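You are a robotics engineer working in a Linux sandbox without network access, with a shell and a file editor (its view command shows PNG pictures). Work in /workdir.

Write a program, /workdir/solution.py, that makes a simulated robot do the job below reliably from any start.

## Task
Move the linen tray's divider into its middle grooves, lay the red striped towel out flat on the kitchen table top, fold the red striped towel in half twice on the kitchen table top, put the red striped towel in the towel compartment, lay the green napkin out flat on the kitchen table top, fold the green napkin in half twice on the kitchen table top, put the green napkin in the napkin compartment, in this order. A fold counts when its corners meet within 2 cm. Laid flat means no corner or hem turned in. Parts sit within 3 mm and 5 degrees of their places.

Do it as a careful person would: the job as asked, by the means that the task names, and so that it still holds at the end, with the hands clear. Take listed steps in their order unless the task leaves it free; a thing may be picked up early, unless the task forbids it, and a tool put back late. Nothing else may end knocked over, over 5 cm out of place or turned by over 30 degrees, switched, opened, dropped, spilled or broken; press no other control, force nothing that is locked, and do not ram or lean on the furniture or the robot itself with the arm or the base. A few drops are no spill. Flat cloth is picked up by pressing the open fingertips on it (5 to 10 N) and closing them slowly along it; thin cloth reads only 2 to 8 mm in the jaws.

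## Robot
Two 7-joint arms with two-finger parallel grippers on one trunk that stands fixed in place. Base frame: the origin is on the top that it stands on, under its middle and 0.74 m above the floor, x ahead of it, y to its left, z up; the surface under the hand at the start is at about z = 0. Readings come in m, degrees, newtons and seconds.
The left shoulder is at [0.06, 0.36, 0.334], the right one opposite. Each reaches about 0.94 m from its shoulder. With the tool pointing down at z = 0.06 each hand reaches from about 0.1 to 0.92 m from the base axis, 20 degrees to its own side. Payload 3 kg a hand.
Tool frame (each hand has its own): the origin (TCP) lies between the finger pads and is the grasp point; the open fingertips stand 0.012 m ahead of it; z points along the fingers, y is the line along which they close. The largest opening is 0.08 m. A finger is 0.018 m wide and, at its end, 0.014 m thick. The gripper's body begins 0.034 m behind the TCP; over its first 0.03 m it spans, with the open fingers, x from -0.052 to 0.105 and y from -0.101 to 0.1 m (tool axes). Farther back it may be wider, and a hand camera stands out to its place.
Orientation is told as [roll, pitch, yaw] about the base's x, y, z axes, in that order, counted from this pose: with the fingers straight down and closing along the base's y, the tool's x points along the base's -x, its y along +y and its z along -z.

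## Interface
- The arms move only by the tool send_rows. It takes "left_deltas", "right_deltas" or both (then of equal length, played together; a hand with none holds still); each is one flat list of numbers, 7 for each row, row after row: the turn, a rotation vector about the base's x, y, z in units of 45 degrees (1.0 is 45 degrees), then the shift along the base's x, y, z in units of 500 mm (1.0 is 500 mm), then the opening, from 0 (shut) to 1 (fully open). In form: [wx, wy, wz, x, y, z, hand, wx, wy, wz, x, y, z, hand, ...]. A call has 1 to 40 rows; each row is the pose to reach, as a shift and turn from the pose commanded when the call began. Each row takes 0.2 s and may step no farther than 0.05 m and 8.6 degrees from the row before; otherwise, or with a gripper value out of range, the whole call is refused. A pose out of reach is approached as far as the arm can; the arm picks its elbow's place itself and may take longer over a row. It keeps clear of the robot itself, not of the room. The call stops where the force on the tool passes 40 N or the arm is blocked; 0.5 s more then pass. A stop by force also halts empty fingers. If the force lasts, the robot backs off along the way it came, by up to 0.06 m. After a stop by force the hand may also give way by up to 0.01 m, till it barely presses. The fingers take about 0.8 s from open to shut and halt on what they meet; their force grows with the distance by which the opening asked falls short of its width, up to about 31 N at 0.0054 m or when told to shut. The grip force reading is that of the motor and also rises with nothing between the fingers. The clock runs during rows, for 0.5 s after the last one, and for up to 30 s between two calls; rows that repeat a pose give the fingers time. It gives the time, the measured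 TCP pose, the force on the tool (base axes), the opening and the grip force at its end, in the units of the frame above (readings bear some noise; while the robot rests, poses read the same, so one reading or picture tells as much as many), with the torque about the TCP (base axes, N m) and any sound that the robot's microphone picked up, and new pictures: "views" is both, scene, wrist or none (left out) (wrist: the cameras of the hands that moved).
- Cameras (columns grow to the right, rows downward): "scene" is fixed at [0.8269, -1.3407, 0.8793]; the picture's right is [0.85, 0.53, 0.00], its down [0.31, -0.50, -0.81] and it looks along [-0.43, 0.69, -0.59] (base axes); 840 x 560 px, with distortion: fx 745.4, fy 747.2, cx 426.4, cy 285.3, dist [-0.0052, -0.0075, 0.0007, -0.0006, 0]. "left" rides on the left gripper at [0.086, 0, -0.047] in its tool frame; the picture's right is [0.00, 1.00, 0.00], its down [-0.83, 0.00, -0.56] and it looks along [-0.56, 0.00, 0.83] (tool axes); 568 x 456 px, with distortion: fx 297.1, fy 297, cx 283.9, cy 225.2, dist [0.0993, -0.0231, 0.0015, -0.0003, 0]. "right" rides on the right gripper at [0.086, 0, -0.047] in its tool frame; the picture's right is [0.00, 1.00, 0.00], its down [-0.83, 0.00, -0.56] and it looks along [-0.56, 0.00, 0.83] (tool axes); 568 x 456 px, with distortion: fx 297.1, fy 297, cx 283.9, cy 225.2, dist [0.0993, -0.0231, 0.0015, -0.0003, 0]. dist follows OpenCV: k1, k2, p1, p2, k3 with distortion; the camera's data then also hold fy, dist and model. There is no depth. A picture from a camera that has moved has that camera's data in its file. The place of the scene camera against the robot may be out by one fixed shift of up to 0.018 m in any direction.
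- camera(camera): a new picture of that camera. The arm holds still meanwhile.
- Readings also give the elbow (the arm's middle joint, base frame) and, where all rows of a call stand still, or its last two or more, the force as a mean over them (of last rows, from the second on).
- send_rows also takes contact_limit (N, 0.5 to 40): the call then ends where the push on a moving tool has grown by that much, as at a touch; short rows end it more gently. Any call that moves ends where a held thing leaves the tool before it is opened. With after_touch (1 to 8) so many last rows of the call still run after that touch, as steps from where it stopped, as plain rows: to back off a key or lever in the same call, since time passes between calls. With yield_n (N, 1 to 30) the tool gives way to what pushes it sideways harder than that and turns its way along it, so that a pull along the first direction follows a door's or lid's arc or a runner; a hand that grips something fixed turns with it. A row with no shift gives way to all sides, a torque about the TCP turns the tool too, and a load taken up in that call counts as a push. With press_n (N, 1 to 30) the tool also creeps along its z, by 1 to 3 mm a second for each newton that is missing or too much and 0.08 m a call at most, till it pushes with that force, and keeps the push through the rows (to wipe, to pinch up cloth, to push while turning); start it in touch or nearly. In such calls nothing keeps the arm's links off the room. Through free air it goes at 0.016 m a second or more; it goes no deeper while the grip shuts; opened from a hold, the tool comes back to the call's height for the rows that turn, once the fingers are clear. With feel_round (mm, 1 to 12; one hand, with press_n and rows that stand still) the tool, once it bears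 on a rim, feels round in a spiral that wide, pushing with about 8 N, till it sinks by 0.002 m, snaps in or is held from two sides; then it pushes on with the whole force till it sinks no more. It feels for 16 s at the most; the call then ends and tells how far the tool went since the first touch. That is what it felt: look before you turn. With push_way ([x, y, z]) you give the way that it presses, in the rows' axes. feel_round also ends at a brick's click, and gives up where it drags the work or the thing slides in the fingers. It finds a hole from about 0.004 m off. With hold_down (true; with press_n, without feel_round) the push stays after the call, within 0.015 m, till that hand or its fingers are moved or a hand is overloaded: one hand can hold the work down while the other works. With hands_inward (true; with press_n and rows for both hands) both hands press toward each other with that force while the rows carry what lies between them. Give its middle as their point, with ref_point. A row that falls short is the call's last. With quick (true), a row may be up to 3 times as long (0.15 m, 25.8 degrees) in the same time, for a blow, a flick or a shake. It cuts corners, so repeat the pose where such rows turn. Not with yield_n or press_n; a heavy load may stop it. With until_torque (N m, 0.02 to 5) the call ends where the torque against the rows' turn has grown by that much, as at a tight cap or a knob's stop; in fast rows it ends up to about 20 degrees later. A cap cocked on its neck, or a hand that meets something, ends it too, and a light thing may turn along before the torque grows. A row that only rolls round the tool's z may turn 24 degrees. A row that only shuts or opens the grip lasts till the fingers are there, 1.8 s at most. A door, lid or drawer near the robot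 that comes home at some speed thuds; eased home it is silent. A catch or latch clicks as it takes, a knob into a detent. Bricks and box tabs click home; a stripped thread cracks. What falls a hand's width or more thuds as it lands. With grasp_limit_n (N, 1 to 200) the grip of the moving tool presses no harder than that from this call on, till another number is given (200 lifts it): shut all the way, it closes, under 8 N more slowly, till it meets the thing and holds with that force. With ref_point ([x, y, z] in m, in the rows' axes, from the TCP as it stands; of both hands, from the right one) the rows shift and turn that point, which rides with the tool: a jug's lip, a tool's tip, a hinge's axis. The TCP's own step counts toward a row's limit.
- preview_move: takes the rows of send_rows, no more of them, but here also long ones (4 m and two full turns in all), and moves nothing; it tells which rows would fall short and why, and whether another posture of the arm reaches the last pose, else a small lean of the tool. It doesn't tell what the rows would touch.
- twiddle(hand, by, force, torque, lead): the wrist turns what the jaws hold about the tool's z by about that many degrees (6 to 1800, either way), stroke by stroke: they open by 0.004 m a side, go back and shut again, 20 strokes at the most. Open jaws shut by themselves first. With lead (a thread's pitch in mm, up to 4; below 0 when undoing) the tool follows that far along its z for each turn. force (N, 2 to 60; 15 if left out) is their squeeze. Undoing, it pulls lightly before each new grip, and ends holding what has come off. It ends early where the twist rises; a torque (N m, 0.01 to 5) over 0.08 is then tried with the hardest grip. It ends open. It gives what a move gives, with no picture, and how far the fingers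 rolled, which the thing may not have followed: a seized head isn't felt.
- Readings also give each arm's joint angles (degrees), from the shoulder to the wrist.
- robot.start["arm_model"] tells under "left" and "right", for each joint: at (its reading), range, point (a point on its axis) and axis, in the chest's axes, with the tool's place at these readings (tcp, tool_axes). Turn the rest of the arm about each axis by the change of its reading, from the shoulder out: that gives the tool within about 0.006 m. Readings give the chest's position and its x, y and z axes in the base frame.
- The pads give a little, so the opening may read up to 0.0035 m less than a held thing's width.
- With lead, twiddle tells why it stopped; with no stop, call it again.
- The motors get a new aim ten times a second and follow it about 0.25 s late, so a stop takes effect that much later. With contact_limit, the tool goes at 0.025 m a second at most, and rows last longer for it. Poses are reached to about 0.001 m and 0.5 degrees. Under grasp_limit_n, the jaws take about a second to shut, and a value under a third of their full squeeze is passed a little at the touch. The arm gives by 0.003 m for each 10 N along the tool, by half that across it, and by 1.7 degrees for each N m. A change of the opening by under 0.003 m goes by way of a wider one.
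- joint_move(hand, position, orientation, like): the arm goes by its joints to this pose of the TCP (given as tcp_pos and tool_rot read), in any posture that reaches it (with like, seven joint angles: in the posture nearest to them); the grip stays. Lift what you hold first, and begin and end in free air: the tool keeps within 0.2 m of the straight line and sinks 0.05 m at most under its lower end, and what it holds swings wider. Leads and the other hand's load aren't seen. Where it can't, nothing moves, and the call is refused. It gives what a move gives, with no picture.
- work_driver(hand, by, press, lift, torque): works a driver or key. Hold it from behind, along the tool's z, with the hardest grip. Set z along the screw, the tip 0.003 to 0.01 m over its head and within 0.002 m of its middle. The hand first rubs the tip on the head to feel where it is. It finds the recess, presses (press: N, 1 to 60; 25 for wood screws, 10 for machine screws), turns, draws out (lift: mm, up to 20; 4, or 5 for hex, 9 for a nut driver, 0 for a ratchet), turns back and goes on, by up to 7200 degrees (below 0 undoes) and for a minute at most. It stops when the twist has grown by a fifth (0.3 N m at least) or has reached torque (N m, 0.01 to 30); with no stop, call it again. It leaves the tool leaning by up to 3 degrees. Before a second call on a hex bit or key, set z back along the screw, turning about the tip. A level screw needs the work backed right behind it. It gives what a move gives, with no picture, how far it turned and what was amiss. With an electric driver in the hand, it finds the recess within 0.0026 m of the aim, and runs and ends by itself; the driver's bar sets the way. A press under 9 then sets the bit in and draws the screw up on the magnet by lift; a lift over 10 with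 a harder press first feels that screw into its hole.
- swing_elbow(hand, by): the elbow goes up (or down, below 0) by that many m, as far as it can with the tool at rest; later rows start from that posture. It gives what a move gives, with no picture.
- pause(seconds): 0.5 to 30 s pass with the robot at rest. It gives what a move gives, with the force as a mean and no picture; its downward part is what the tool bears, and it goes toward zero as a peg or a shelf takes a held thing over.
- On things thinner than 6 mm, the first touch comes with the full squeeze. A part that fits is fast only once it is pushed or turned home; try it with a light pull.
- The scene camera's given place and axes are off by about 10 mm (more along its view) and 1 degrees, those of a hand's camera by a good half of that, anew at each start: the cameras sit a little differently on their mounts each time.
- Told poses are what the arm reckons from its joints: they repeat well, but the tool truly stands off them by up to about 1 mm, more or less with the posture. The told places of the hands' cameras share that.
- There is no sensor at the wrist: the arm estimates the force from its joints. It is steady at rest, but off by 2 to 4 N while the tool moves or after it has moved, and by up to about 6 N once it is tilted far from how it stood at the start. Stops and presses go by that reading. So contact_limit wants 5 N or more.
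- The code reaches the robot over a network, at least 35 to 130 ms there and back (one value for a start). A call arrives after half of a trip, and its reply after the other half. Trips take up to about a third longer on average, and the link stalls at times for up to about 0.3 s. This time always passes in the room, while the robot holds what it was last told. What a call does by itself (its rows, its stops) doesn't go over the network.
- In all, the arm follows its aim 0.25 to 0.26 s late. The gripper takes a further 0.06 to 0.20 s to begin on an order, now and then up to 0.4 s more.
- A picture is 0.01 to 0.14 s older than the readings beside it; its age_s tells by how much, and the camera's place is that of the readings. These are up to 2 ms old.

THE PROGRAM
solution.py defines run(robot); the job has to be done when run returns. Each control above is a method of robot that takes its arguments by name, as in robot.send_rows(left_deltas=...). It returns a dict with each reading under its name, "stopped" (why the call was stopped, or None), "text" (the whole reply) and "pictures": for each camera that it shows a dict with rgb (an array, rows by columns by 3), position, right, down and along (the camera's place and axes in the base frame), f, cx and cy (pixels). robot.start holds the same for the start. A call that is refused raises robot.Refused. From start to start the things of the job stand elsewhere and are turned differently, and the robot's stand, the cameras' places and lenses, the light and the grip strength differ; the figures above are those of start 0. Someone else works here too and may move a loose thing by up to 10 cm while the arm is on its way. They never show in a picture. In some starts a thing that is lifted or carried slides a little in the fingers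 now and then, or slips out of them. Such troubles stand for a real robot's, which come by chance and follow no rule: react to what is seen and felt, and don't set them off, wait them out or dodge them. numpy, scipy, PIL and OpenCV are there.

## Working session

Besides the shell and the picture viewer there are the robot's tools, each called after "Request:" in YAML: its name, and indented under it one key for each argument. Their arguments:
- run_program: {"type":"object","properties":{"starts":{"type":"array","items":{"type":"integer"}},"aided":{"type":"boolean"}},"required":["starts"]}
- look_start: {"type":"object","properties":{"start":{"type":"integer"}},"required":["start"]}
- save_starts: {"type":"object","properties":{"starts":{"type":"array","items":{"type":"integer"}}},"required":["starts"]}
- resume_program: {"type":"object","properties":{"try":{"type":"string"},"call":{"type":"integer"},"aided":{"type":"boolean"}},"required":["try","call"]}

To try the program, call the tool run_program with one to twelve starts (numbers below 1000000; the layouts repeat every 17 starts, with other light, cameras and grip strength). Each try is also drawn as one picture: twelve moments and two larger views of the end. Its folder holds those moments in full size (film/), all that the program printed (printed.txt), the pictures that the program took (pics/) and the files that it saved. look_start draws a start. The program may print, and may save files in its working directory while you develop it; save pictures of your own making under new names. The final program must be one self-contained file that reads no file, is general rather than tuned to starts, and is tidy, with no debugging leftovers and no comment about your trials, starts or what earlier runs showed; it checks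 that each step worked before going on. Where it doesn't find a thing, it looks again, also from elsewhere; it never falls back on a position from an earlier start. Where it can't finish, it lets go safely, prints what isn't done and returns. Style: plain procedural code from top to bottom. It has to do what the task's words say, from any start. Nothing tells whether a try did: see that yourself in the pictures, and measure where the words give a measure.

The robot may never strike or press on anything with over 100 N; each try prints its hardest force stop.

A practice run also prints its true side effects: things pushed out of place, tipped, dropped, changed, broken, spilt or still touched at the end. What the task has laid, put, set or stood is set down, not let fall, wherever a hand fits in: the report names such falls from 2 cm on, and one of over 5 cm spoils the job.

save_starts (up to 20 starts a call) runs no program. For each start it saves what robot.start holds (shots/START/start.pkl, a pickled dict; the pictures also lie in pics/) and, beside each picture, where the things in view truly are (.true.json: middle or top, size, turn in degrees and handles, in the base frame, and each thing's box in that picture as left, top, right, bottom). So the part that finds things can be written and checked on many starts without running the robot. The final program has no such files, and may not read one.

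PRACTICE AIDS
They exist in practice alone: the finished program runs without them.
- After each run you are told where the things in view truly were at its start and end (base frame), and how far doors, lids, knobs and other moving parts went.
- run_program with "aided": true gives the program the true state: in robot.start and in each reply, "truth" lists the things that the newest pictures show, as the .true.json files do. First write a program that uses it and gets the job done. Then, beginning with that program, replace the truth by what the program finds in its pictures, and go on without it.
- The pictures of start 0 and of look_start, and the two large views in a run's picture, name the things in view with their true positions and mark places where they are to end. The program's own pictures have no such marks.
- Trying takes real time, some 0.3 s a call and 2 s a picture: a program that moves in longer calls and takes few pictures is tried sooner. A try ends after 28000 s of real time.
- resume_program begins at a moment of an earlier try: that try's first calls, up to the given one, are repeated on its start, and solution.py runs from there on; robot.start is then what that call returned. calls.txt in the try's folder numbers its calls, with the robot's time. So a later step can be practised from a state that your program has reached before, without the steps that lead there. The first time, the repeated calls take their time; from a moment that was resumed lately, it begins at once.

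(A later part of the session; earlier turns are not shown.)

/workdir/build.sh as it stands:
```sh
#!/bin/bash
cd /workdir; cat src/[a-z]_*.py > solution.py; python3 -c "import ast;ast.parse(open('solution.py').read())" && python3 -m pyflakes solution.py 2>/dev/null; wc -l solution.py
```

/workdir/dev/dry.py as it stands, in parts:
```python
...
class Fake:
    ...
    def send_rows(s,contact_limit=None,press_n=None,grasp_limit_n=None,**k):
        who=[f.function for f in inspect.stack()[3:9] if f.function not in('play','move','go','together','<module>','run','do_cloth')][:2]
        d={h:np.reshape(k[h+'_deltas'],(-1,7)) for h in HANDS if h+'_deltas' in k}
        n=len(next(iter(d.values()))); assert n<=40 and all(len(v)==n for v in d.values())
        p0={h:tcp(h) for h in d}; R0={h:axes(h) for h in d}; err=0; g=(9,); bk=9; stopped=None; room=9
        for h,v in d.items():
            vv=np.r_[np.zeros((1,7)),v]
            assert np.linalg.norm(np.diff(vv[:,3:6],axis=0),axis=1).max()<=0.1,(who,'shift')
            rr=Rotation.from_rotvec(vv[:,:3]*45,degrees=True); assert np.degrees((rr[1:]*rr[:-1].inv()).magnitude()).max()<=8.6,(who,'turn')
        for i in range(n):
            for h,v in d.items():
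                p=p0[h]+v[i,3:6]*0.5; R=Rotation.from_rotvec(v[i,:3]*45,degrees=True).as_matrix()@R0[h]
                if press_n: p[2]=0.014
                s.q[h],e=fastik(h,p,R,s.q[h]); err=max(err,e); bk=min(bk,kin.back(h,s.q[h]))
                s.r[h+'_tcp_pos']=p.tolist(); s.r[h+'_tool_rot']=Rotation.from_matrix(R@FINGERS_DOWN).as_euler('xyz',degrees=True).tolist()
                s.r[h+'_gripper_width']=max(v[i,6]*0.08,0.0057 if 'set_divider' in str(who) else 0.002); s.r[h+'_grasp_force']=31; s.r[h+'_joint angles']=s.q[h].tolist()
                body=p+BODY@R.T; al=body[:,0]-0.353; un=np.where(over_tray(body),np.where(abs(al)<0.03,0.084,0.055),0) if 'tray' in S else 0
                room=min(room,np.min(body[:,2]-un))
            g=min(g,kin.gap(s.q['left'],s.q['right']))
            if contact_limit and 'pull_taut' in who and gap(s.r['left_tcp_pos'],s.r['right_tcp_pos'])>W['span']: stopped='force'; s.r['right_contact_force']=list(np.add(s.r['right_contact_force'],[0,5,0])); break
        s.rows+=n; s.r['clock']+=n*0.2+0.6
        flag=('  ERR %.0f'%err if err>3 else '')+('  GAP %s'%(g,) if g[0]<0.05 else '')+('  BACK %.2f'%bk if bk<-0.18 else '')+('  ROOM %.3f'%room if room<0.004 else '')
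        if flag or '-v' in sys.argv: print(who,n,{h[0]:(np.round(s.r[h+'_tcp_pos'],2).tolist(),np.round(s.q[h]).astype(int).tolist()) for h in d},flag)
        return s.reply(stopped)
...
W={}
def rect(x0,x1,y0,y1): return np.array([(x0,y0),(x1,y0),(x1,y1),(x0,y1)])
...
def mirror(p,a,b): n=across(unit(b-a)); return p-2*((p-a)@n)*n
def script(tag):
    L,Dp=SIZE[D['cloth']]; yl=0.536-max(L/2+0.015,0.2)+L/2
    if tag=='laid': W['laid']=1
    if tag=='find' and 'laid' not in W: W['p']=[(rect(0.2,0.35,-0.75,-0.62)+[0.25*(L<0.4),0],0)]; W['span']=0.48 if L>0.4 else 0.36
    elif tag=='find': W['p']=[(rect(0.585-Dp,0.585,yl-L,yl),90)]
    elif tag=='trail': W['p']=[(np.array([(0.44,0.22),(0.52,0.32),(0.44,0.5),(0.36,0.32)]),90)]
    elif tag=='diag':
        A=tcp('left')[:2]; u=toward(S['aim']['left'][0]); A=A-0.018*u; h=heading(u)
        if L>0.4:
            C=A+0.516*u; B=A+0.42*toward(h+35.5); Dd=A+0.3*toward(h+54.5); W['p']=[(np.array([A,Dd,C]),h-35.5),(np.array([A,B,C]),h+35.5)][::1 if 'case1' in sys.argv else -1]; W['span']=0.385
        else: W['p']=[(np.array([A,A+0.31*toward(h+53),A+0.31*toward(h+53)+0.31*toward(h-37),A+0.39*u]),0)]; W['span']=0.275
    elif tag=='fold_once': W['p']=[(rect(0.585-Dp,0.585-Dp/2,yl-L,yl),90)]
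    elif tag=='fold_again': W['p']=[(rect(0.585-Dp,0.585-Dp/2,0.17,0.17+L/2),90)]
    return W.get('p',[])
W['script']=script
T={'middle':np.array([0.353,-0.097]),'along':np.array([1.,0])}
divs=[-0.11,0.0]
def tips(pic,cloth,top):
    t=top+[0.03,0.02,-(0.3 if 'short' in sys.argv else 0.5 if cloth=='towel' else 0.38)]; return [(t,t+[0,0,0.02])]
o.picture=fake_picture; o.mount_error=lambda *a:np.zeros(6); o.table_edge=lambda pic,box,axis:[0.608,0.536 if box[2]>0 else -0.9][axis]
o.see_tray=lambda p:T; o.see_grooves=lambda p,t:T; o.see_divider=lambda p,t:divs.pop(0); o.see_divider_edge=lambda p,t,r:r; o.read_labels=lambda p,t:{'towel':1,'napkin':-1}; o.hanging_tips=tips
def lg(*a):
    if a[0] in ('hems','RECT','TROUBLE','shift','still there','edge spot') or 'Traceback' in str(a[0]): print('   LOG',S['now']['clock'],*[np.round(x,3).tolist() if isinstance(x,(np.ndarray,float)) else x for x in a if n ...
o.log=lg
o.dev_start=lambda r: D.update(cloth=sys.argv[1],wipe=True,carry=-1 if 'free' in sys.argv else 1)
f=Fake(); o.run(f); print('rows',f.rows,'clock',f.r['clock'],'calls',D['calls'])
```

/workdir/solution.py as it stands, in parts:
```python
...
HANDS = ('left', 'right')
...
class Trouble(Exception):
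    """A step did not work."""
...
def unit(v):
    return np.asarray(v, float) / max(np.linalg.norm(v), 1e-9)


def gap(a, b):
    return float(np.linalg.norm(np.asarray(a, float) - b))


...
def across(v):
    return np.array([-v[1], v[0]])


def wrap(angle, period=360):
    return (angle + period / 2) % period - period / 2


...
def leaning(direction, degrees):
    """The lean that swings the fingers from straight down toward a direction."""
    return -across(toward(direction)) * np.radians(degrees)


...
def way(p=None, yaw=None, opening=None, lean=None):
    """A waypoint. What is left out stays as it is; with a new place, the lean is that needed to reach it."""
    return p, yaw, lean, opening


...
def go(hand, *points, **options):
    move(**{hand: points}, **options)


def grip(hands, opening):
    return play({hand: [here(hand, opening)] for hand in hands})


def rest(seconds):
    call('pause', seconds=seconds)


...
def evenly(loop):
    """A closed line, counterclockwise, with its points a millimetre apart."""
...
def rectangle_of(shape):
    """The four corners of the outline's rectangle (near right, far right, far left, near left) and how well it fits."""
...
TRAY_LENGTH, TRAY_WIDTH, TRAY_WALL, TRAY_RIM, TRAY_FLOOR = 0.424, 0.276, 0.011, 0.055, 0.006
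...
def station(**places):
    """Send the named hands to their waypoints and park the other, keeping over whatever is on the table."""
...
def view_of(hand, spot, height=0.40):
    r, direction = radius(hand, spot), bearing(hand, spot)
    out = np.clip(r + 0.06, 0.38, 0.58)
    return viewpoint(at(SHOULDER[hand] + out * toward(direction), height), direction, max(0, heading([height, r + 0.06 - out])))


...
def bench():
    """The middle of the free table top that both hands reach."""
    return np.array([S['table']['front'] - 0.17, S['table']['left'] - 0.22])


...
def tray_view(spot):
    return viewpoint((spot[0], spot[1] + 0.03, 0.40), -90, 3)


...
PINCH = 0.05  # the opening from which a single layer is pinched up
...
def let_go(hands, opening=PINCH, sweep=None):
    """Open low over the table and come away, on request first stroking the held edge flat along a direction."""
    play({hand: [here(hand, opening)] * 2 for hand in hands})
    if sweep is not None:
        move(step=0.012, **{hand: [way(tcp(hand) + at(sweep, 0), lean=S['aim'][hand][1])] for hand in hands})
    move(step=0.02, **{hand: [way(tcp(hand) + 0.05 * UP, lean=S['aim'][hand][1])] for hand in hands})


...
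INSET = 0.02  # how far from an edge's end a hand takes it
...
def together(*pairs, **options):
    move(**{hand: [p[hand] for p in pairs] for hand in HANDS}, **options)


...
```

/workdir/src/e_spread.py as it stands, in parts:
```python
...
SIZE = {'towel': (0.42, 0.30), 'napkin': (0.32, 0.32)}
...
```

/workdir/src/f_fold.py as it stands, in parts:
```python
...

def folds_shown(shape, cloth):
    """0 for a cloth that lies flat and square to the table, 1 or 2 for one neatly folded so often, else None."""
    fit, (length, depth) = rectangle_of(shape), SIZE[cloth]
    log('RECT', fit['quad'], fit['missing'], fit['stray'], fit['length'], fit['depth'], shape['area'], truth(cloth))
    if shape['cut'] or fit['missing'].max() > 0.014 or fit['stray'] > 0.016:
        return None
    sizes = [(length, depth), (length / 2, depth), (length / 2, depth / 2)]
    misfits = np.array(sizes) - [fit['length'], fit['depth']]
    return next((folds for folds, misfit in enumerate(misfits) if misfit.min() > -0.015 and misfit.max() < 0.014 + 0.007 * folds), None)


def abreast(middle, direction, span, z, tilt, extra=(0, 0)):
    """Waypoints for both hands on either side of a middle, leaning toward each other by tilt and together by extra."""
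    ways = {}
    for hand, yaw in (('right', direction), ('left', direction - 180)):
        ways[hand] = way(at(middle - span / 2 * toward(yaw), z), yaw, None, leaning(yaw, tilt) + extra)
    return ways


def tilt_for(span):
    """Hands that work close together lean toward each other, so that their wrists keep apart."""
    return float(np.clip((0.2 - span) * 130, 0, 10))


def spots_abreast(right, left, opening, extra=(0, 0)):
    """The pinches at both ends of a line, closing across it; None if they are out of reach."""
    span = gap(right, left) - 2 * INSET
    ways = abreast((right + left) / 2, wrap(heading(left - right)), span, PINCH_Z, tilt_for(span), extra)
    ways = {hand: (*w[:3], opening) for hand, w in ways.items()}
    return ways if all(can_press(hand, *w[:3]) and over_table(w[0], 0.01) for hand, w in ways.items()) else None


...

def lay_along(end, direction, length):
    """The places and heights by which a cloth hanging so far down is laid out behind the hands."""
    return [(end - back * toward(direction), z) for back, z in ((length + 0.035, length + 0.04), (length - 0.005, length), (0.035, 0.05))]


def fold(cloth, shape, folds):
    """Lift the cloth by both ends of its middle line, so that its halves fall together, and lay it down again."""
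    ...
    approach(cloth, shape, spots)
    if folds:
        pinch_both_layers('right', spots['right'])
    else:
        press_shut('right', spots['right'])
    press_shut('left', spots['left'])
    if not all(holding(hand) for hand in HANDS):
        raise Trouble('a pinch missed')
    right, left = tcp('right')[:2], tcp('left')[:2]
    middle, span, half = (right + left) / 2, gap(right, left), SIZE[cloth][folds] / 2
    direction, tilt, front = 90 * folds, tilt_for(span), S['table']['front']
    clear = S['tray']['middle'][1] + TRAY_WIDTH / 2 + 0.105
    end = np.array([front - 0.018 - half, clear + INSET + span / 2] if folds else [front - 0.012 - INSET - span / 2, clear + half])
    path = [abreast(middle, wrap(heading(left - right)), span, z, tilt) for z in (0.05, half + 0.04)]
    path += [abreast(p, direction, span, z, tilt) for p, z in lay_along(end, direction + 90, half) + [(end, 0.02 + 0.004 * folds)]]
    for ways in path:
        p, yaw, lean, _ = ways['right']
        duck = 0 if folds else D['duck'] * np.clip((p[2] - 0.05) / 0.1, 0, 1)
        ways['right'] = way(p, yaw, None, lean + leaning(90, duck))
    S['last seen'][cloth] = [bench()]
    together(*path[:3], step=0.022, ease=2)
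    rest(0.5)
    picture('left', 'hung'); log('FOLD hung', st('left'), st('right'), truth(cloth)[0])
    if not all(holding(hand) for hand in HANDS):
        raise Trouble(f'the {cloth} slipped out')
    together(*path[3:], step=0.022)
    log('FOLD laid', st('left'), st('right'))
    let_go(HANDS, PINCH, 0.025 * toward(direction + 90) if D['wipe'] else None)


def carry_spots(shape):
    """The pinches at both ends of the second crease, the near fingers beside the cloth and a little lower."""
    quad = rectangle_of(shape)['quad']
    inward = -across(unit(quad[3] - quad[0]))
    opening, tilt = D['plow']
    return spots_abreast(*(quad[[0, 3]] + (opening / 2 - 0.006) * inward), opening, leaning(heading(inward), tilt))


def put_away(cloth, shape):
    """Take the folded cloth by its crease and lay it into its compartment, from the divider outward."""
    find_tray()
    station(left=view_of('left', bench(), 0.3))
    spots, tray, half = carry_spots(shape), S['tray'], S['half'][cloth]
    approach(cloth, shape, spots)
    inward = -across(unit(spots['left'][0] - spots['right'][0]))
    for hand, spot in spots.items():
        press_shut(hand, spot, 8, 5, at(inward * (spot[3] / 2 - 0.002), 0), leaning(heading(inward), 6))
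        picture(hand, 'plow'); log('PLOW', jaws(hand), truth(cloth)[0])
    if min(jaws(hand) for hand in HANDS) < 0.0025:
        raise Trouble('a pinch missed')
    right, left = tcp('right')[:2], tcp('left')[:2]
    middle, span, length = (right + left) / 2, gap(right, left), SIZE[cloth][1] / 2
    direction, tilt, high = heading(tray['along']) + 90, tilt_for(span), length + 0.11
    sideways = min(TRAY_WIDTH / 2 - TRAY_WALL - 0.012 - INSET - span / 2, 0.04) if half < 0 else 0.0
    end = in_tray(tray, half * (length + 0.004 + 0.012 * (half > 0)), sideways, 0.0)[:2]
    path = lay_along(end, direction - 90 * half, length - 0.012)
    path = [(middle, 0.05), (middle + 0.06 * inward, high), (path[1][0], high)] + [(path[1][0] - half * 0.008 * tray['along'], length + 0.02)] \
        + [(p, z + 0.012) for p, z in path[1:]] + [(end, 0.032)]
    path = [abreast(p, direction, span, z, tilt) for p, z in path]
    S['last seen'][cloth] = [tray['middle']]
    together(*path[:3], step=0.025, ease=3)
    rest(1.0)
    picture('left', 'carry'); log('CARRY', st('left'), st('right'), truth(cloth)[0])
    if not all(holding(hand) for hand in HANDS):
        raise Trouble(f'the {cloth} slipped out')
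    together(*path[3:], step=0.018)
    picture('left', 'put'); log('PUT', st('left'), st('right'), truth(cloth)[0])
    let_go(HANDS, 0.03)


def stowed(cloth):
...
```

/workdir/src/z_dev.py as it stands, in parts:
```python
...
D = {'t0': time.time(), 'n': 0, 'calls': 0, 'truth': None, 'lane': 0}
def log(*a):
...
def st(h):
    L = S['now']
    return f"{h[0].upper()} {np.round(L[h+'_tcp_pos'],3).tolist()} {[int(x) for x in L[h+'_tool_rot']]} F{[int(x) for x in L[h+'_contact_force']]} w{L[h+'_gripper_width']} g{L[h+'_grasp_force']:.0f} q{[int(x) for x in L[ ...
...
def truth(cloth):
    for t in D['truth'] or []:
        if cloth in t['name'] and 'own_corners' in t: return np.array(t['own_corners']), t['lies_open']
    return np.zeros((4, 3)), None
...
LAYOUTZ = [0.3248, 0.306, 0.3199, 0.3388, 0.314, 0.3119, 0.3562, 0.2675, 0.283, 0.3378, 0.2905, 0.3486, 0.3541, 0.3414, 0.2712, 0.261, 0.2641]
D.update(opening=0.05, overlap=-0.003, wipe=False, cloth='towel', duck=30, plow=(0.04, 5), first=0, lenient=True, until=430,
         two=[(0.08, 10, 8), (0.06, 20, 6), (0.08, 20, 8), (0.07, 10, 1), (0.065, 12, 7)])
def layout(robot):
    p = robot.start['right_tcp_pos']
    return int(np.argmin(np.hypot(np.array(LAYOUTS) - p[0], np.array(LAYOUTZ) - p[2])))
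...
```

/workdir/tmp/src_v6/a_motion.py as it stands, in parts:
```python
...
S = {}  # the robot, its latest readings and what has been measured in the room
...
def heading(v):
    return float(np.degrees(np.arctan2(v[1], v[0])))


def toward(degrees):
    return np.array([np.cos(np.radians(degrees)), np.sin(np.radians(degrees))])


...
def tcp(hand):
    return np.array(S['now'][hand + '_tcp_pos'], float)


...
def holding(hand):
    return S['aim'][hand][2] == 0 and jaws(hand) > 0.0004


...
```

```bash
cd /workdir; python3 - <<'E'
s=open('dev/dry.py').read()
a=s.index('def script(tag)'); b=s.index("W['script']=script")
s=s[:a]+'''def script(tag):
    L,Dp=SIZE[D['cloth']]; yl=0.536-max(L/2+0.015,0.21)+L/2
    if tag=='find':
        n=W['n']=W.get('n',-1)+1
        if n==0: W['p']=[(rect(0.2,0.35,-0.75,-0.62)+[0.25*(L<0.4),0],0)]; W['span']=0.48 if L>0.4 else 0.36
        if n==1: W['p']=[(rect(0.585-Dp+0.03,0.585,yl-L,yl),90)]
        if n==2: W['p']=[(rect(0.585-Dp,0.585,yl-L,yl),90)]
        if n==3: W['p']=[(rect(0.596-Dp,0.596,0.146,0.146+L/2),90)]
        if n==4: W['p']=[(rect(0.59-Dp/2,0.59,0.146,0.146+L/2),90)]
    elif tag=='trail' and holding('right'): W['p']=[(np.array([(0.46,0.34),(0.38,0.25),(0.46,0.05),(0.54,0.25)]),90)]
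    elif tag=='trail': W['p']=[(np.array([(0.44,0.22),(0.52,0.32),(0.44,0.5),(0.36,0.32)]),90)]
    elif tag=='diag':
        A=tcp('left')[:2]; u=toward(S['aim']['left'][0]); A=A-0.018*u; h=heading(u)
        if L>0.4:
            C=A+0.516*u; B=A+0.42*toward(h+35.5); Dd=A+0.3*toward(h+54.5); W['p']=[(np.array([A,Dd,C]),h-35.5),(np.array([A,B,C]),h+35.5)][::1 if 'case1' in sys.argv else -1]; W['span']=0.385
        else: W['p']=[(np.array([A,A+0.31*toward(h+53),A+0.31*toward(h+53)+0.31*toward(h-37),A+0.39*u]),0)]; W['span']=0.275
    return W.get('p',[])
'''+s[b:]
s=s.replace("divs=[-0.11,0.0]","divs=[-0.11,-0.11,0.0]")
s=s.replace("""    t=top+[0.03,0.02,-(0.3 if 'short' in sys.argv else 0.5 if cloth=='towel' else 0.38)]; return [(t,t+[0,0,0.02])]""","""    return top[2]-(0.3 if 'short' in sys.argv else 0.52 if cloth=='towel' else 0.40)""").replace('o.hanging_tips=tips','o.hanging_end=tips')
s=s.replace("0.0057 if 'set_divider' in str(who) else 0.002","0.0057 if 'divider' in str(who) else 0.004")
s=s.replace("('hems','RECT','TROUBLE','shift','still there','edge spot')","('HEM','NEXT','STATE','TROUBLE','edge spot')")
s=s.replace("D.update(cloth=sys.argv[1],wipe=True,carry=-1 if 'free' in sys.argv else 1)","D.update(cloth=sys.argv[1],wipe=True,until=900)")
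open('dev/dry.py','w').write(s)
E
(python3 dev/dry.py towel short > tmp/d1.txt 2>&1 &  python3 dev/dry.py napkin > tmp/d2.txt 2>&1; wait); cut -c1-260 tmp/d1.txt | head -50; cut -c1-260 tmp/d2.txt | head -50
```

```text
   LOG 30.0 STATE None 0 0
   LOG 30.0 edge spot 0.254 [0.335, -0.636, 0.014] -44.647 [[0.0, 0.0, 0.0], [0.0, 0.0, 0.0], [0.0, 0.0, 0.0], [0.0, 0.0, 0.0]]
   LOG 56.99999999999999 edge spot 0.419 [0.46, 0.319, 0.014] -180.263 [[0.0, 0.0, 0.0], [0.0, 0.0, 0.0], [0.0, 0.0, 0.0], [0.0, 0.0, 0.0]]
   LOG 82.79999999999998 edge spot 0.678 [0.44, 0.241, 0.014] 179.754 [[0.0, 0.0, 0.0], [0.0, 0.0, 0.0], [0.0, 0.0, 0.0], [0.0, 0.0, 0.0]]
   LOG 112.99999999999996 NEXT 0.61
['let_go', 'lay_flat'] 3 {'l': ([0.3, 0.51, 0.07], [-33, -1, 1, 174, 0, 5, -122]), 'r': ([0.3, 0.12, 0.07], [66, 31, 0, 114, -11, 55, -16])}   ERR 30
   LOG 143.9999999999999 STATE None 0 0
   LOG 143.9999999999999 HEM 0.543 [array([0.56259518, 0.12198787, 0.014     ]), array([0.56238679, 0.49998787, 0.014     ])]
['let_go', 'lay_flat'] 3 {'l': ([0.3, 0.51, 0.07], [-33, -1, 1, 174, 0, 5, -122]), 'r': ([0.3, 0.12, 0.07], [66, 31, 0, 114, -11, 55, -16])}   ERR 31
   LOG 179.39999999999986 STATE 0 0 1
['approach', 'fold'] 26 {'l': ([0.56, 0.31, 0.1], [6, 17, 0, 136, 0, 27, -174]), 'r': ([0.31, 0.31, 0.1], [69, 45, 1, 86, -1, 49, 70])}   GAP (np.float64(0.013), 'fore', 'l7')
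['approach', 'fold'] 3 {'l': ([0.56, 0.31, 0.04], [6, 27, 0, 134, 0, 19, -174]), 'r': ([0.31, 0.31, 0.04], [69, 52, 1, 84, -1, 44, 70])}   GAP (np.float64(0.029), 'fore', 'l7')
['press_shut', 'fold'] 2 {'r': ([0.31, 0.31, 0.02], [69, 54, 0, 83, -1, 43, 70])}   GAP (np.float64(0.042), 'fore', 'l7')
['press_shut', 'fold'] 11 {'r': ([0.31, 0.31, 0.01], [70, 55, 0, 82, 0, 43, 70])}   GAP (np.float64(0.047), 'fore', 'l7')
['grip', 'press_shut'] 1 {'r': ([0.31, 0.31, 0.01], [70, 55, 0, 82, 0, 43, 70])}   GAP (np.float64(0.047), 'fore', 'l7')
['press_shut', 'fold'] 2 {'l': ([0.56, 0.31, 0.02], [6, 29, 0, 134, 0, 17, -174])}   GAP (np.float64(0.044), 'fore', 'l7')
['press_shut', 'fold'] 11 {'l': ([0.56, 0.31, 0.01], [6, 30, 0, 133, 0, 17, -174])}   GAP (np.float64(0.044), 'fore', 'l7')
['grip', 'press_shut'] 1 {'l': ([0.56, 0.31, 0.01], [6, 30, 0, 133, 0, 17, -174])}   GAP (np.float64(0.044), 'fore', 'l7')
['fold'] 22 {'l': ([0.58, 0.11, 0.25], [23, 9, 3, 119, -1, 51, -154]), 'r': ([0.32, 0.11, 0.25], [62, -2, 1, 142, 46, 19, 21])}   GAP (np.float64(0.032), 'fore', 'l7')
['fold'] 17 {'l': ([0.58, 0.36, 0.02], [2, 30, -1, 132, 2, 18, -181]), 'r': ([0.32, 0.36, 0.02], [72, 64, -3, 64, 3, 52, 69])}   GAP (np.float64(0.031), 'fore', 'l7')
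['let_go', 'fold'] 2 {'l': ([0.58, 0.36, 0.02], [2, 30, -1, 132, 2, 18, -181]), 'r': ([0.32, 0.36, 0.02], [72, 64, -2, 64, 2, 52, 69])}   GAP (np.float64(0.04), 'fore', 'l7')
['let_go', 'fold'] 3 {'l': ([0.58, 0.38, 0.02], [-1, 30, -1, 132, 2, 18, -184]), 'r': ([0.32, 0.38, 0.02], [71, 71, -1, 50, 1, 59, 70])}   GAP (np.float64(0.04), 'fore', 'l7')
['let_go', 'fold'] 3 {'l': ([0.58, 0.38, 0.07], [-1, 22, -1, 134, 1, 24, -183]), 'r': ([0.32, 0.38, 0.07], [71, 65, -1, 54, 1, 61, 70])}   GAP (np.float64(0.028), 'fore', 'l7')
['rise', 'station'] 3 {'l': ([0.58, 0.38, 0.16], [-1, 10, -1, 134, 0, 36, -183]), 'r': ([0.32, 0.38, 0.16], [71, 53, 0, 64, 0, 59, 71])}   GAP (np.float64(0.006), 'fore', 'l7')
['station', 'find'] 23 {'l': ([0.54, 0.3, 0.35], [7, 11, -1, 100, 0, 104, 0]), 'r': ([0.48, -0.48, 0.3], [-5, -17, -10, 142, -4, 55, -13])}   GAP (np.float64(0.01), 'fore', 'l7')
   LOG 214.89999999999986 STATE 1 1 0
['approach', 'fold'] 3 {'l': ([0.45, 0.34, 0.04], [3, 17, 3, 155, 23, 8, -107]), 'r': ([0.45, 0.17, 0.04], [51, 42, 3, 105, 1, 30, -38])}   GAP (np.float64(0.046), 'wr', 'l7')
['pinch_both_layers', 'fold'] 1 {'r': ([0.45, 0.17, 0.04], [51, 42, 2, 104, 2, 30, -39])}   GAP (np.float64(0.046), 'wr', 'l7')
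['press_shut', 'pinch_both_layers'] 2 {'r': ([0.45, 0.17, 0.02], [52, 44, 2, 104, 2, 29, -39])}   GAP (np.float64(0.046), 'wr', 'l7')
['press_shut', 'pinch_both_layers'] 13 {'r': ([0.45, 0.17, 0.01], [53, 45, 1, 103, 4, 28, -40])}   GAP (np.float64(0.047), 'wr', 'l7')
['grip', 'press_shut'] 1 {'r': ([0.45, 0.17, 0.01], [53, 45, 1, 103, 4, 28, -40])}   GAP (np.float64(0.047), 'wr', 'l7')
['press_shut', 'fold'] 2 {'l': ([0.45, 0.34, 0.02], [2, 20, 5, 154, 25, 6, -108])}   GAP (np.float64(0.043), 'wr', 'l7')
['press_shut', 'fold'] 11 {'l': ([0.45, 0.34, 0.01], [3, 21, 5, 154, 28, 5, -111])}   GAP (np.float64(0.038), 'wr', 'l7')
['grip', 'press_shut'] 1 {'l': ([0.45, 0.34, 0.01], [3, 21, 4, 154, 29, 5, -111])}   GAP (np.float64(0.038), 'wr', 'l7')
['fold'] 19 {'l': ([0.62, 0.33, 0.19], [2, 14, 0, 123, 6, 43, -93]), 'r': ([0.62, 0.17, 0.19], [43, 49, 0, 67, 4, 62, -49])}   GAP (np.float64(0.038), 'wr', 'l7')
['fold'] 12 {'l': ([0.44, 0.33, 0.02], [-1, 19, 7, 156, 21, 5, -105]), 'r': ([0.44, 0.17, 0.02], [53, 43, 1, 105, 4, 29, -40])}   GAP (np.float64(0.048), 'wr', 'l7')
['let_go', 'fold'] 2 {'l': ([0.44, 0.33, 0.02], [0, 19, 7, 156, 21, 5, -105]), 'r': ([0.44, 0.17, 0.02], [53, 43, 1, 105, 4, 29, -40])}   GAP (np.float64(0.048), 'wr', 'l7')
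['let_go', 'fold'] 3 {'l': ([0.41, 0.33, 0.02], [-3, 17, 10, 160, 24, 3, -108]), 'r': ([0.41, 0.17, 0.02], [55, 41, 0, 109, 4, 27, -38])}   GAP (np.float64(0.044), 'wr', 'l7')
['let_go', 'fold'] 3 {'l': ([0.41, 0.33, 0.07], [6, 5, 1, 163, 19, 12, -103]), 'r': ([0.41, 0.17, 0.07], [56, 35, 0, 110, 4, 31, -38])}   GAP (np.float64(0.045), 'wr', 'l7')
   LOG 246.59999999999985 STATE 2 2 0
['approach', 'put_away'] 3 {'l': ([0.45, 0.34, 0.04], [-1, 18, 9, 156, 31, 1, -114]), 'r': ([0.45, 0.17, 0.04], [52, 42, 1, 106, -5, 26, -33])}   GAP (np.float64(0.034), 'wr', 'l7')
['press_shut', 'put_away'] 2 {'r': ([0.45, 0.17, 0.02], [52, 44, 1, 105, -5, 25, -33])}   GAP (np.float64(0.034), 'wr', 'l7')
['press_shut', 'put_away'] 10 {'r': ([0.47, 0.17, 0.01], [56, 46, -4, 104, -9, 20, -28])}   GAP (np.float64(0.032), 'wr', 'l7')
['grip', 'press_shut'] 1 {'r': ([0.47, 0.17, 0.01], [56, 46, -4, 104, -10, 20, -28])}   GAP (np.float64(0.032), 'wr', 'l7')
['press_shut', 'put_away'] 2 {'l': ([0.45, 0.34, 0.02], [-3, 22, 12, 155, 33, -2, -115])}   GAP (np.float64(0.029), 'wr', 'l7')
['press_shut', 'put_away'] 10 {'l': ([0.47, 0.34, 0.01], [-13, 27, 21, 154, 30, -12, -116])}   GAP (np.float64(0.027), 'wr', 'l7')
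['grip', 'press_shut'] 1 {'l': ([0.47, 0.34, 0.01], [-13, 27, 20, 154, 29, -12, -115])}   GAP (np.float64(0.032), 'wr', 'l7')
['put_away'] 29 {'l': ([0.39, -0.01, 0.26], [44, -5, 5, 137, 4, 45, -45]), 'r': ([0.39, -0.18, 0.26], [30, -26, -3, 157, 3, 47, -64])}   GAP (np.float64(0.033), 'wr', 'l7')
   LOG 288.1999999999999 STATE 2 2 0
['approach', 'put_away'] 3 {'l': ([0.45, 0.34, 0.04], [-1, 18, 9, 156, 31, 1, -114]), 'r': ([0.45, 0.17, 0.04], [52, 42, 1, 106, -5, 26, -33])}   GAP (np.float64(0.034), 'wr', 'l7')
   LOG 33.6 STATE 0 0 0
['approach', 'fold'] 26 {'l': ([0.56, 0.33, 0.1], [4, 17, 0, 136, 0, 27, -176]), 'r': ([0.29, 0.33, 0.1], [71, 47, 1, 83, -1, 50, 72])}   GAP (np.float64(0.026), 'fore', 'l7')
['approach', 'fold'] 3 {'l': ([0.56, 0.33, 0.04], [4, 27, 0, 135, 0, 19, -176]), 'r': ([0.29, 0.33, 0.04], [71, 54, 1, 81, -1, 45, 72])}   GAP (np.float64(0.047), 'fore', 'l7')
['let_go', 'fold'] 3 {'l': ([0.58, 0.33, 0.07], [4, 23, -1, 134, 1, 24, -177]), 'r': ([0.3, 0.33, 0.07], [74, 52, -3, 79, 3, 49, 69])}   GAP (np.float64(0.046), 'fore', 'l7')
['rise', 'station'] 3 {'l': ([0.58, 0.33, 0.16], [4, 10, -1, 134, 0, 36, -177]), 'r': ([0.3, 0.33, 0.16], [72, 43, -2, 80, 1, 57, 70])}   GAP (np.float64(0.017), 'fore', 'l7')
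['station', 'find'] 23 {'l': ([0.54, 0.3, 0.35], [8, 11, -1, 100, 0, 104, 0]), 'r': ([0.48, -0.48, 0.3], [-5, -17, -10, 142, -4, 55, -13])}   GAP (np.float64(0.019), 'fore', 'l7')
   LOG 68.3 STATE 1 1 0
['approach', 'fold'] 18 {'l': ([0.44, 0.29, 0.1], [17, 3, -4, 158, 32, 19, -108]), 'r': ([0.44, 0.17, 0.1], [48, 33, 6, 111, 6, 28, -42])}   GAP (np.float64(0.018), 'cam', 'l7')
['approach', 'fold'] 3 {'l': ([0.44, 0.29, 0.04], [13, 17, 3, 154, 51, 11, -125]), 'r': ([0.44, 0.17, 0.04], [49, 41, 5, 109, 7, 22, -44])}   GAP (np.float64(0.013), 'wr', 'l7')
['pinch_both_layers', 'fold'] 1 {'r': ([0.44, 0.17, 0.04], [50, 41, 5, 109, 8, 22, -44])}   GAP (np.float64(0.013), 'wr', 'l7')
['press_shut', 'pinch_both_layers'] 2 {'r': ([0.44, 0.17, 0.02], [50, 43, 4, 109, 9, 21, -45])}   GAP (np.float64(0.014), 'wr', 'l7')
['press_shut', 'pinch_both_layers'] 13 {'r': ([0.44, 0.17, 0.01], [52, 44, 2, 108, 12, 21, -47])}   GAP (np.float64(0.016), 'wr', 'l7')
['grip', 'press_shut'] 1 {'r': ([0.44, 0.17, 0.01], [52, 44, 2, 108, 12, 21, -47])}   GAP (np.float64(0.016), 'wr', 'l7')
['press_shut', 'fold'] 2 {'l': ([0.44, 0.29, 0.02], [12, 20, 5, 152, 56, 9, -129])}   GAP (np.float64(0.009), 'wr', 'l7')
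['press_shut', 'fold'] 11 {'l': ([0.44, 0.29, 0.01], [15, 22, 2, 151, 61, 10, -133])}   GAP (np.float64(0.003), 'wr', 'l7')
['grip', 'press_shut'] 1 {'l': ([0.44, 0.29, 0.01], [15, 22, 2, 151, 61, 10, -133])}   GAP (np.float64(0.003), 'wr', 'l7')
['fold'] 20 {'l': ([0.62, 0.28, 0.2], [6, 13, -1, 123, 15, 44, -95]), 'r': ([0.62, 0.17, 0.2], [42, 45, -1, 72, 10, 56, -53])}   GAP (np.float64(0.004), 'wr', 'l7')
['fold'] 13 {'l': ([0.43, 0.28, 0.02], [5, 19, 11, 154, 51, 8, -125]), 'r': ([0.43, 0.17, 0.02], [53, 42, 2, 110, 13, 21, -48])}   GAP (np.float64(0.012), 'wr', 'l7')
['let_go', 'fold'] 2 {'l': ([0.43, 0.28, 0.02], [7, 19, 10, 154, 53, 8, -127]), 'r': ([0.43, 0.17, 0.02], [53, 42, 2, 110, 13, 21, -48])}   GAP (np.float64(0.011), 'wr', 'l7')
['let_go', 'fold'] 3 {'l': ([0.4, 0.28, 0.02], [7, 18, 12, 156, 62, 7, -133]), 'r': ([0.4, 0.17, 0.02], [55, 40, 1, 113, 14, 19, -46])}   GAP (np.float64(0.003), 'wr', 'l7')
['let_go', 'fold'] 3 {'l': ([0.4, 0.28, 0.07], [17, 5, -1, 162, 44, 14, -117]), 'r': ([0.4, 0.17, 0.07], [56, 33, 0, 115, 14, 24, -45])}   GAP (np.float64(0.009), 'wr', 'l7')
['rise', 'station'] 2 {'l': ([0.4, 0.28, 0.16], [14, -14, -2, 164, -1, 29, -77]), 'r': ([0.4, 0.17, 0.16], [62, 26, -5, 109, 3, 45, -35])}   GAP (np.float64(0.009), 'cam', 'cam')
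   LOG 100.39999999999999 STATE 2 2 0
['approach', 'put_away'] 17 {'l': ([0.44, 0.29, 0.1], [11, 4, 4, 159, 40, 13, -114]), 'r': ([0.44, 0.17, 0.1], [49, 33, 4, 113, -1, 24, -37])}   GAP (np.float64(0.018), 'l7', 'cam')
['approach', 'put_away'] 3 {'l': ([0.44, 0.29, 0.04], [9, 18, 9, 152, 67, 6, -138]), 'r': ([0.44, 0.17, 0.04], [51, 41, 3, 110, 0, 18, -37])}   GAP (np.float64(-0.001), 'wr', 'l7')
['press_shut', 'put_away'] 2 {'r': ([0.44, 0.17, 0.02], [51, 43, 3, 110, 0, 17, -38])}   GAP (np.float64(-0.0), 'wr', 'l7')
['press_shut', 'put_away'] 10 {'r': ([0.46, 0.17, 0.01], [56, 45, -4, 109, -2, 12, -34])}   GAP (np.float64(0.001), 'wr', 'l7')
['grip', 'press_shut'] 1 {'r': ([0.46, 0.17, 0.01], [56, 45, -4, 109, -2, 12, -34])}   GAP (np.float64(0.001), 'wr', 'l7')
['press_shut', 'put_away'] 2 {'l': ([0.44, 0.29, 0.02], [9, 22, 10, 149, 73, 4, -145])}   GAP (np.float64(-0.004), 'wr', 'l7')
['press_shut', 'put_away'] 10 {'l': ([0.46, 0.29, 0.01], [15, 25, 4, 142, 104, 4, -174])}   GAP (np.float64(-0.005), 'wr', 'l7')
['grip', 'press_shut'] 1 {'l': ([0.46, 0.29, 0.01], [16, 25, 4, 142, 104, 4, -174])}   GAP (np.float64(0.001), 'fore', 'l7')
['put_away'] 28 {'l': ([0.33, -0.0, 0.27], [46, -15, 6, 147, 12, 40, -47]), 'r': ([0.33, -0.12, 0.27], [40, -32, -1, 161, 10, 45, -58])}   GAP (np.float64(-0.004), 'wr', 'l7')
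['put_away'] 20 {'l': ([0.19, -0.0, 0.03], [53, 22, 26, 155, 59, -9, -72]), 'r': ([0.19, -0.12, 0.03], [77, 14, -2, 159, 130, 4, -145])}   GAP (np.float64(-0.005), 'l7', 'wr')  ROOM -0.008
['let_go', 'put_away'] 2 {'l': ([0.19, -0.0, 0.03], [53, 22, 26, 155, 59, -9, -72]), 'r': ([0.19, -0.12, 0.03], [76, 14, -2, 159, 130, 4, -146])}   GAP (np.float64(-0.005), 'l7', 'wr')  ROOM -0.008
['let_go', 'put_away'] 3 {'l': ([0.19, -0.0, 0.08], [80, 8, -2, 160, 46, 3, -57]), 'r': ([0.19, -0.12, 0.08], [71, -2, 9, 172, 88, 2, -99])}   GAP (np.float64(0.001), 'l7', 'wr')
['rise', 'station'] 4 {'l': ([0.19, -0.0, 0.16], [78, -9, -8, 159, -2, 30, -18]), 'r': ([0.19, -0.12, 0.16], [51, -18, 11, 165, 4, 53, -32])}   ERR 54  GAP (np.float64(-0.034), 'l7', 'l7')
['station', 'find_tray'] 12 {'l': ([0.35, -0.12, 0.32], [64, 20, -1, 92, -13, 96, -25]), 'r': ([0.48, -0.48, 0.3], [-8, -17, -8, 142, -3, 55, -14])}   GAP (np.float64(-0.018), 'l7', 'l7')
   LOG 142.39999999999998 STATE 2 2 0
['approach', 'put_away'] 17 {'l': ([0.45, 0.28, 0.1], [11, 4, 4, 159, 40, 13, -114]), 'r': ([0.45, 0.17, 0.1], [49, 33, 4, 113, -1, 24, -37])}   GAP (np.float64(0.017), 'l7', 'cam')
['approach', 'put_away'] 3 {'l': ([0.45, 0.28, 0.04], [9, 18, 9, 152, 66, 6, -138]), 'r': ([0.45, 0.17, 0.04], [50, 41, 3, 110, 0, 18, -37])}   GAP (np.float64(-0.001), 'wr', 'l7')
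['press_shut', 'put_away'] 2 {'r': ([0.45, 0.17, 0.02], [51, 43, 3, 110, 0, 17, -38])}   GAP (np.float64(-0.0), 'wr', 'l7')
['press_shut', 'put_away'] 10 {'r': ([0.46, 0.17, 0.01], [56, 45, -4, 109, -2, 12, -34])}   GAP (np.float64(0.001), 'wr', 'l7')
['grip', 'press_shut'] 1 {'r': ([0.46, 0.17, 0.01], [56, 45, -4, 109, -2, 12, -34])}   GAP (np.float64(0.001), 'wr', 'l7')
['press_shut', 'put_away'] 2 {'l': ([0.45, 0.28, 0.02], [9, 22, 10, 149, 73, 4, -145])}   GAP (np.float64(-0.004), 'wr', 'l7')
['press_shut', 'put_away'] 10 {'l': ([0.46, 0.28, 0.01], [15, 26, 4, 142, 104, 4, -174])}   GAP (np.float64(-0.006), 'wr', 'l7')
['grip', 'press_shut'] 1 {'l': ([0.46, 0.28, 0.01], [16, 25, 4, 142, 103, 4, -174])}   GAP (np.float64(0.001), 'fore', 'l7')
['put_away'] 28 {'l': ([0.33, -0.0, 0.27], [46, -15, 6, 147, 12, 40, -47]), 'r': ([0.33, -0.12, 0.27], [40, -32, -1, 161, 10, 45, -58])}   GAP (np.float64(-0.004), 'wr', 'l7')
['put_away'] 20 {'l': ([0.19, -0.0, 0.03], [53, 22, 26, 155, 59, -9, -72]), 'r': ([0.19, -0.12, 0.03], [77, 14, -2, 159, 130, 4, -145])}   GAP (np.float64(-0.005), 'l7', 'wr')  ROOM -0.008
['let_go', 'put_away'] 2 {'l': ([0.19, -0.0, 0.03], [53, 22, 26, 155, 59, -9, -72]), 'r': ([0.19, -0.12, 0.03], [76, 14, -2, 159, 130, 4, -146])}   GAP (np.float64(-0.005), 'l7', 'wr')  ROOM -0.008
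['let_go', 'put_away'] 3 {'l': ([0.19, -0.0, 0.08], [80, 8, -2, 160, 46, 3, -57]), 'r': ([0.19, -0.12, 0.08], [71, -2, 9, 172, 88, 2, -99])}   GAP (np.float64(0.001), 'l7', 'wr')
```

```bash
cd /workdir; python3 - <<'E'
s=open('src/f_fold.py').read()
s=s.replace("return float(np.clip((0.2 - span) * 130, 0, 10))","return float(np.clip((0.2 - span) / 0.07, 0, 1)) * D['tilt']")
s=s.replace("def folds_shown","CREASE_INSET = 0.015\n\n\ndef folds_shown",1)
s=s.replace("span = gap(right, left) - 2 * INSET","span = gap(right, left) - 2 * CREASE_INSET")
a=s.index("    right, left = tcp('right')[:2], tcp('left')[:2]\n    middle, span, half"); b=s.index("def carry_spots")
s=s[:a]+'''    right, left = tcp('right')[:2], tcp('left')[:2]
    middle, span, half = (right + left) / 2, gap(right, left), SIZE[cloth][folds] / 2
    direction, ahead, tilt, front = 90 * folds, 90 - 90 * folds, tilt_for(span), S['table']['front']
    clear = S['tray']['middle'][1] + TRAY_WIDTH / 2 + 0.105
    end = np.array([front - 0.042, clear + CREASE_INSET + span / 2] if folds else [front - 0.012 - CREASE_INSET - span / 2, clear + half])
    path = [abreast(middle, wrap(heading(left - right)), span, z, tilt) for z in (0.05, half + 0.04)]
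    path += [abreast(p, direction, span, z, tilt, leaning(180, 60 * folds * z)) for p, z in lay_along(end, ahead, half)]
    path += [abreast(end, direction, span, 0.02 + 0.004 * folds, tilt)]
    for ways in path:
        p, yaw, lean, _ = ways['right']
        duck = 0 if folds else D['duck'] * np.clip((p[2] - 0.05) / 0.1, 0, 1)
        ways['right'] = way(p, yaw, None, lean + leaning(90, duck))
    S['last seen'][cloth] = [bench()]
    together(*path[:3], step=0.022, ease=2)
    rest(0.5)
    picture('left', 'hung'); log('FOLD hung', st('left'), st('right'), truth(cloth)[0])
    if not all(holding(hand) for hand in HANDS):
        raise Trouble(f'the {cloth} slipped out')
    together(*path[3:], step=0.022)
    log('FOLD laid', st('left'), st('right'))
    let_go(HANDS, PINCH, 0.025 * toward(ahead) if D['wipe'] else None)
    part_hands()


'''+s[b:]
s=s.replace('''def lay_along(''','''def part_hands():
    """After working abreast, the left hand leaves first, up and to its own side."""
    go('left', way(tcp('left') + [0.01, 0.08, 0.1], lean=S['aim']['left'][1]))


def lay_along(''')
s=s.replace('''the near fingers beside the cloth and a little lower."""
    quad = rectangle_of(shape)['quad']
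    inward = -across(unit(quad[3] - quad[0]))''','''the far fingers beside the cloth and a little lower."""
    quad = rectangle_of(shape)['quad']
    inward = across(unit(quad[2] - quad[1]))''').replace("quad[[0, 3]] + (opening","quad[[1, 2]] + (opening")
s=s.replace("inward = -across(unit(spots['left'][0] - spots['right'][0]))","inward = across(unit(spots['left'][0] - spots['right'][0]))")
s=s.replace("sideways = min(TRAY_WIDTH / 2 - TRAY_WALL - 0.012 - INSET - span / 2, 0.04) if half < 0 else 0.0","sideways = TRAY_WIDTH / 2 - TRAY_WALL - 0.012 - CREASE_INSET - span / 2 if half < 0 else 0.0")
s=s.replace("path = [abreast(p, direction, span, z, tilt) for p, z in path]","path = [abreast(p, direction, span, z, tilt, leaning(-90, D['bias'] * (k > 1 and half < 0))) for k, (p, z) in enumerate(path)]")
s=s.replace("    let_go(HANDS, 0.03)\n","    let_go(HANDS, 0.03)\n    part_hands()\n")
open('src/f_fold.py','w').write(s)
s=open('src/z_dev.py').read()
s=s.replace("duck=30,","duck=30, tilt=10, bias=5,")
open('src/z_dev.py','w').write(s)
E
cat > dev/x2.py <<'E'
_jaws = jaws
def fake_shape(x0, x1, y0, y1):
    q = np.array([(x0, y0), (x1, y0), (x1, y1), (x0, y1)])
    return {'outline': evenly(np.concatenate([np.linspace(a, b, 200, endpoint=False) for a, b in zip(q, np.roll(q, -1, 0))]))}
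def dev_start(robot):
    k = layout(robot); j = k // 2
    D.update(lane=k, cloth=['towel', 'napkin'][k % 2], wipe=True, duck=[30, 0, 15][j % 3], tilt=[10, 0, 5, 15, 10, 5][j], bias=[0, 0, 5, 8, 10, 0][j], two=[(0.08, 20, 3)])
    log('lane', {x: D[x] for x in ('lane', 'cloth', 'duck', 'tilt', 'bias')})
def do_cloth(cloth):
    global jaws, still_there, squeeze_fully, picture, find_tray
    jaws = lambda h: max(_jaws(h), 0.004); still_there = lambda *a: True; squeeze_fully = lambda h: None
    picture = lambda *a: None; find_tray = lambda: None
    L, Dp = SIZE[cloth]; yl = 0.536 - max(L / 2 + 0.015, 0.21) + L / 2
    for name, f in (('fold1', lambda: fold(cloth, fake_shape(0.585 - Dp, 0.585, yl - L, yl), 0)),
                    ('fold2', lambda: fold(cloth, fake_shape(0.596 - Dp, 0.596, 0.146, 0.146 + L / 2), 1)),
                    ('carry', lambda: put_away(cloth, fake_shape(0.572 - Dp / 2, 0.572, 0.146, 0.146 + L / 2)))):
        try:
            station(left=view_of('left', bench(), 0.44))
            log('STEP', name)
            f()
        except Exception as e:
            log('FAILED', name, repr(e), st('left'), st('right'))
            grip(HANDS, 0.03)
    station(left=tray_view((0.35, -0.1)))
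E
./build.sh; cat dev/x2.py >> solution.py; python3 -m pyflakes solution.py
```

```text
1464 solution.py
python3.13: No module named pyflakes
```

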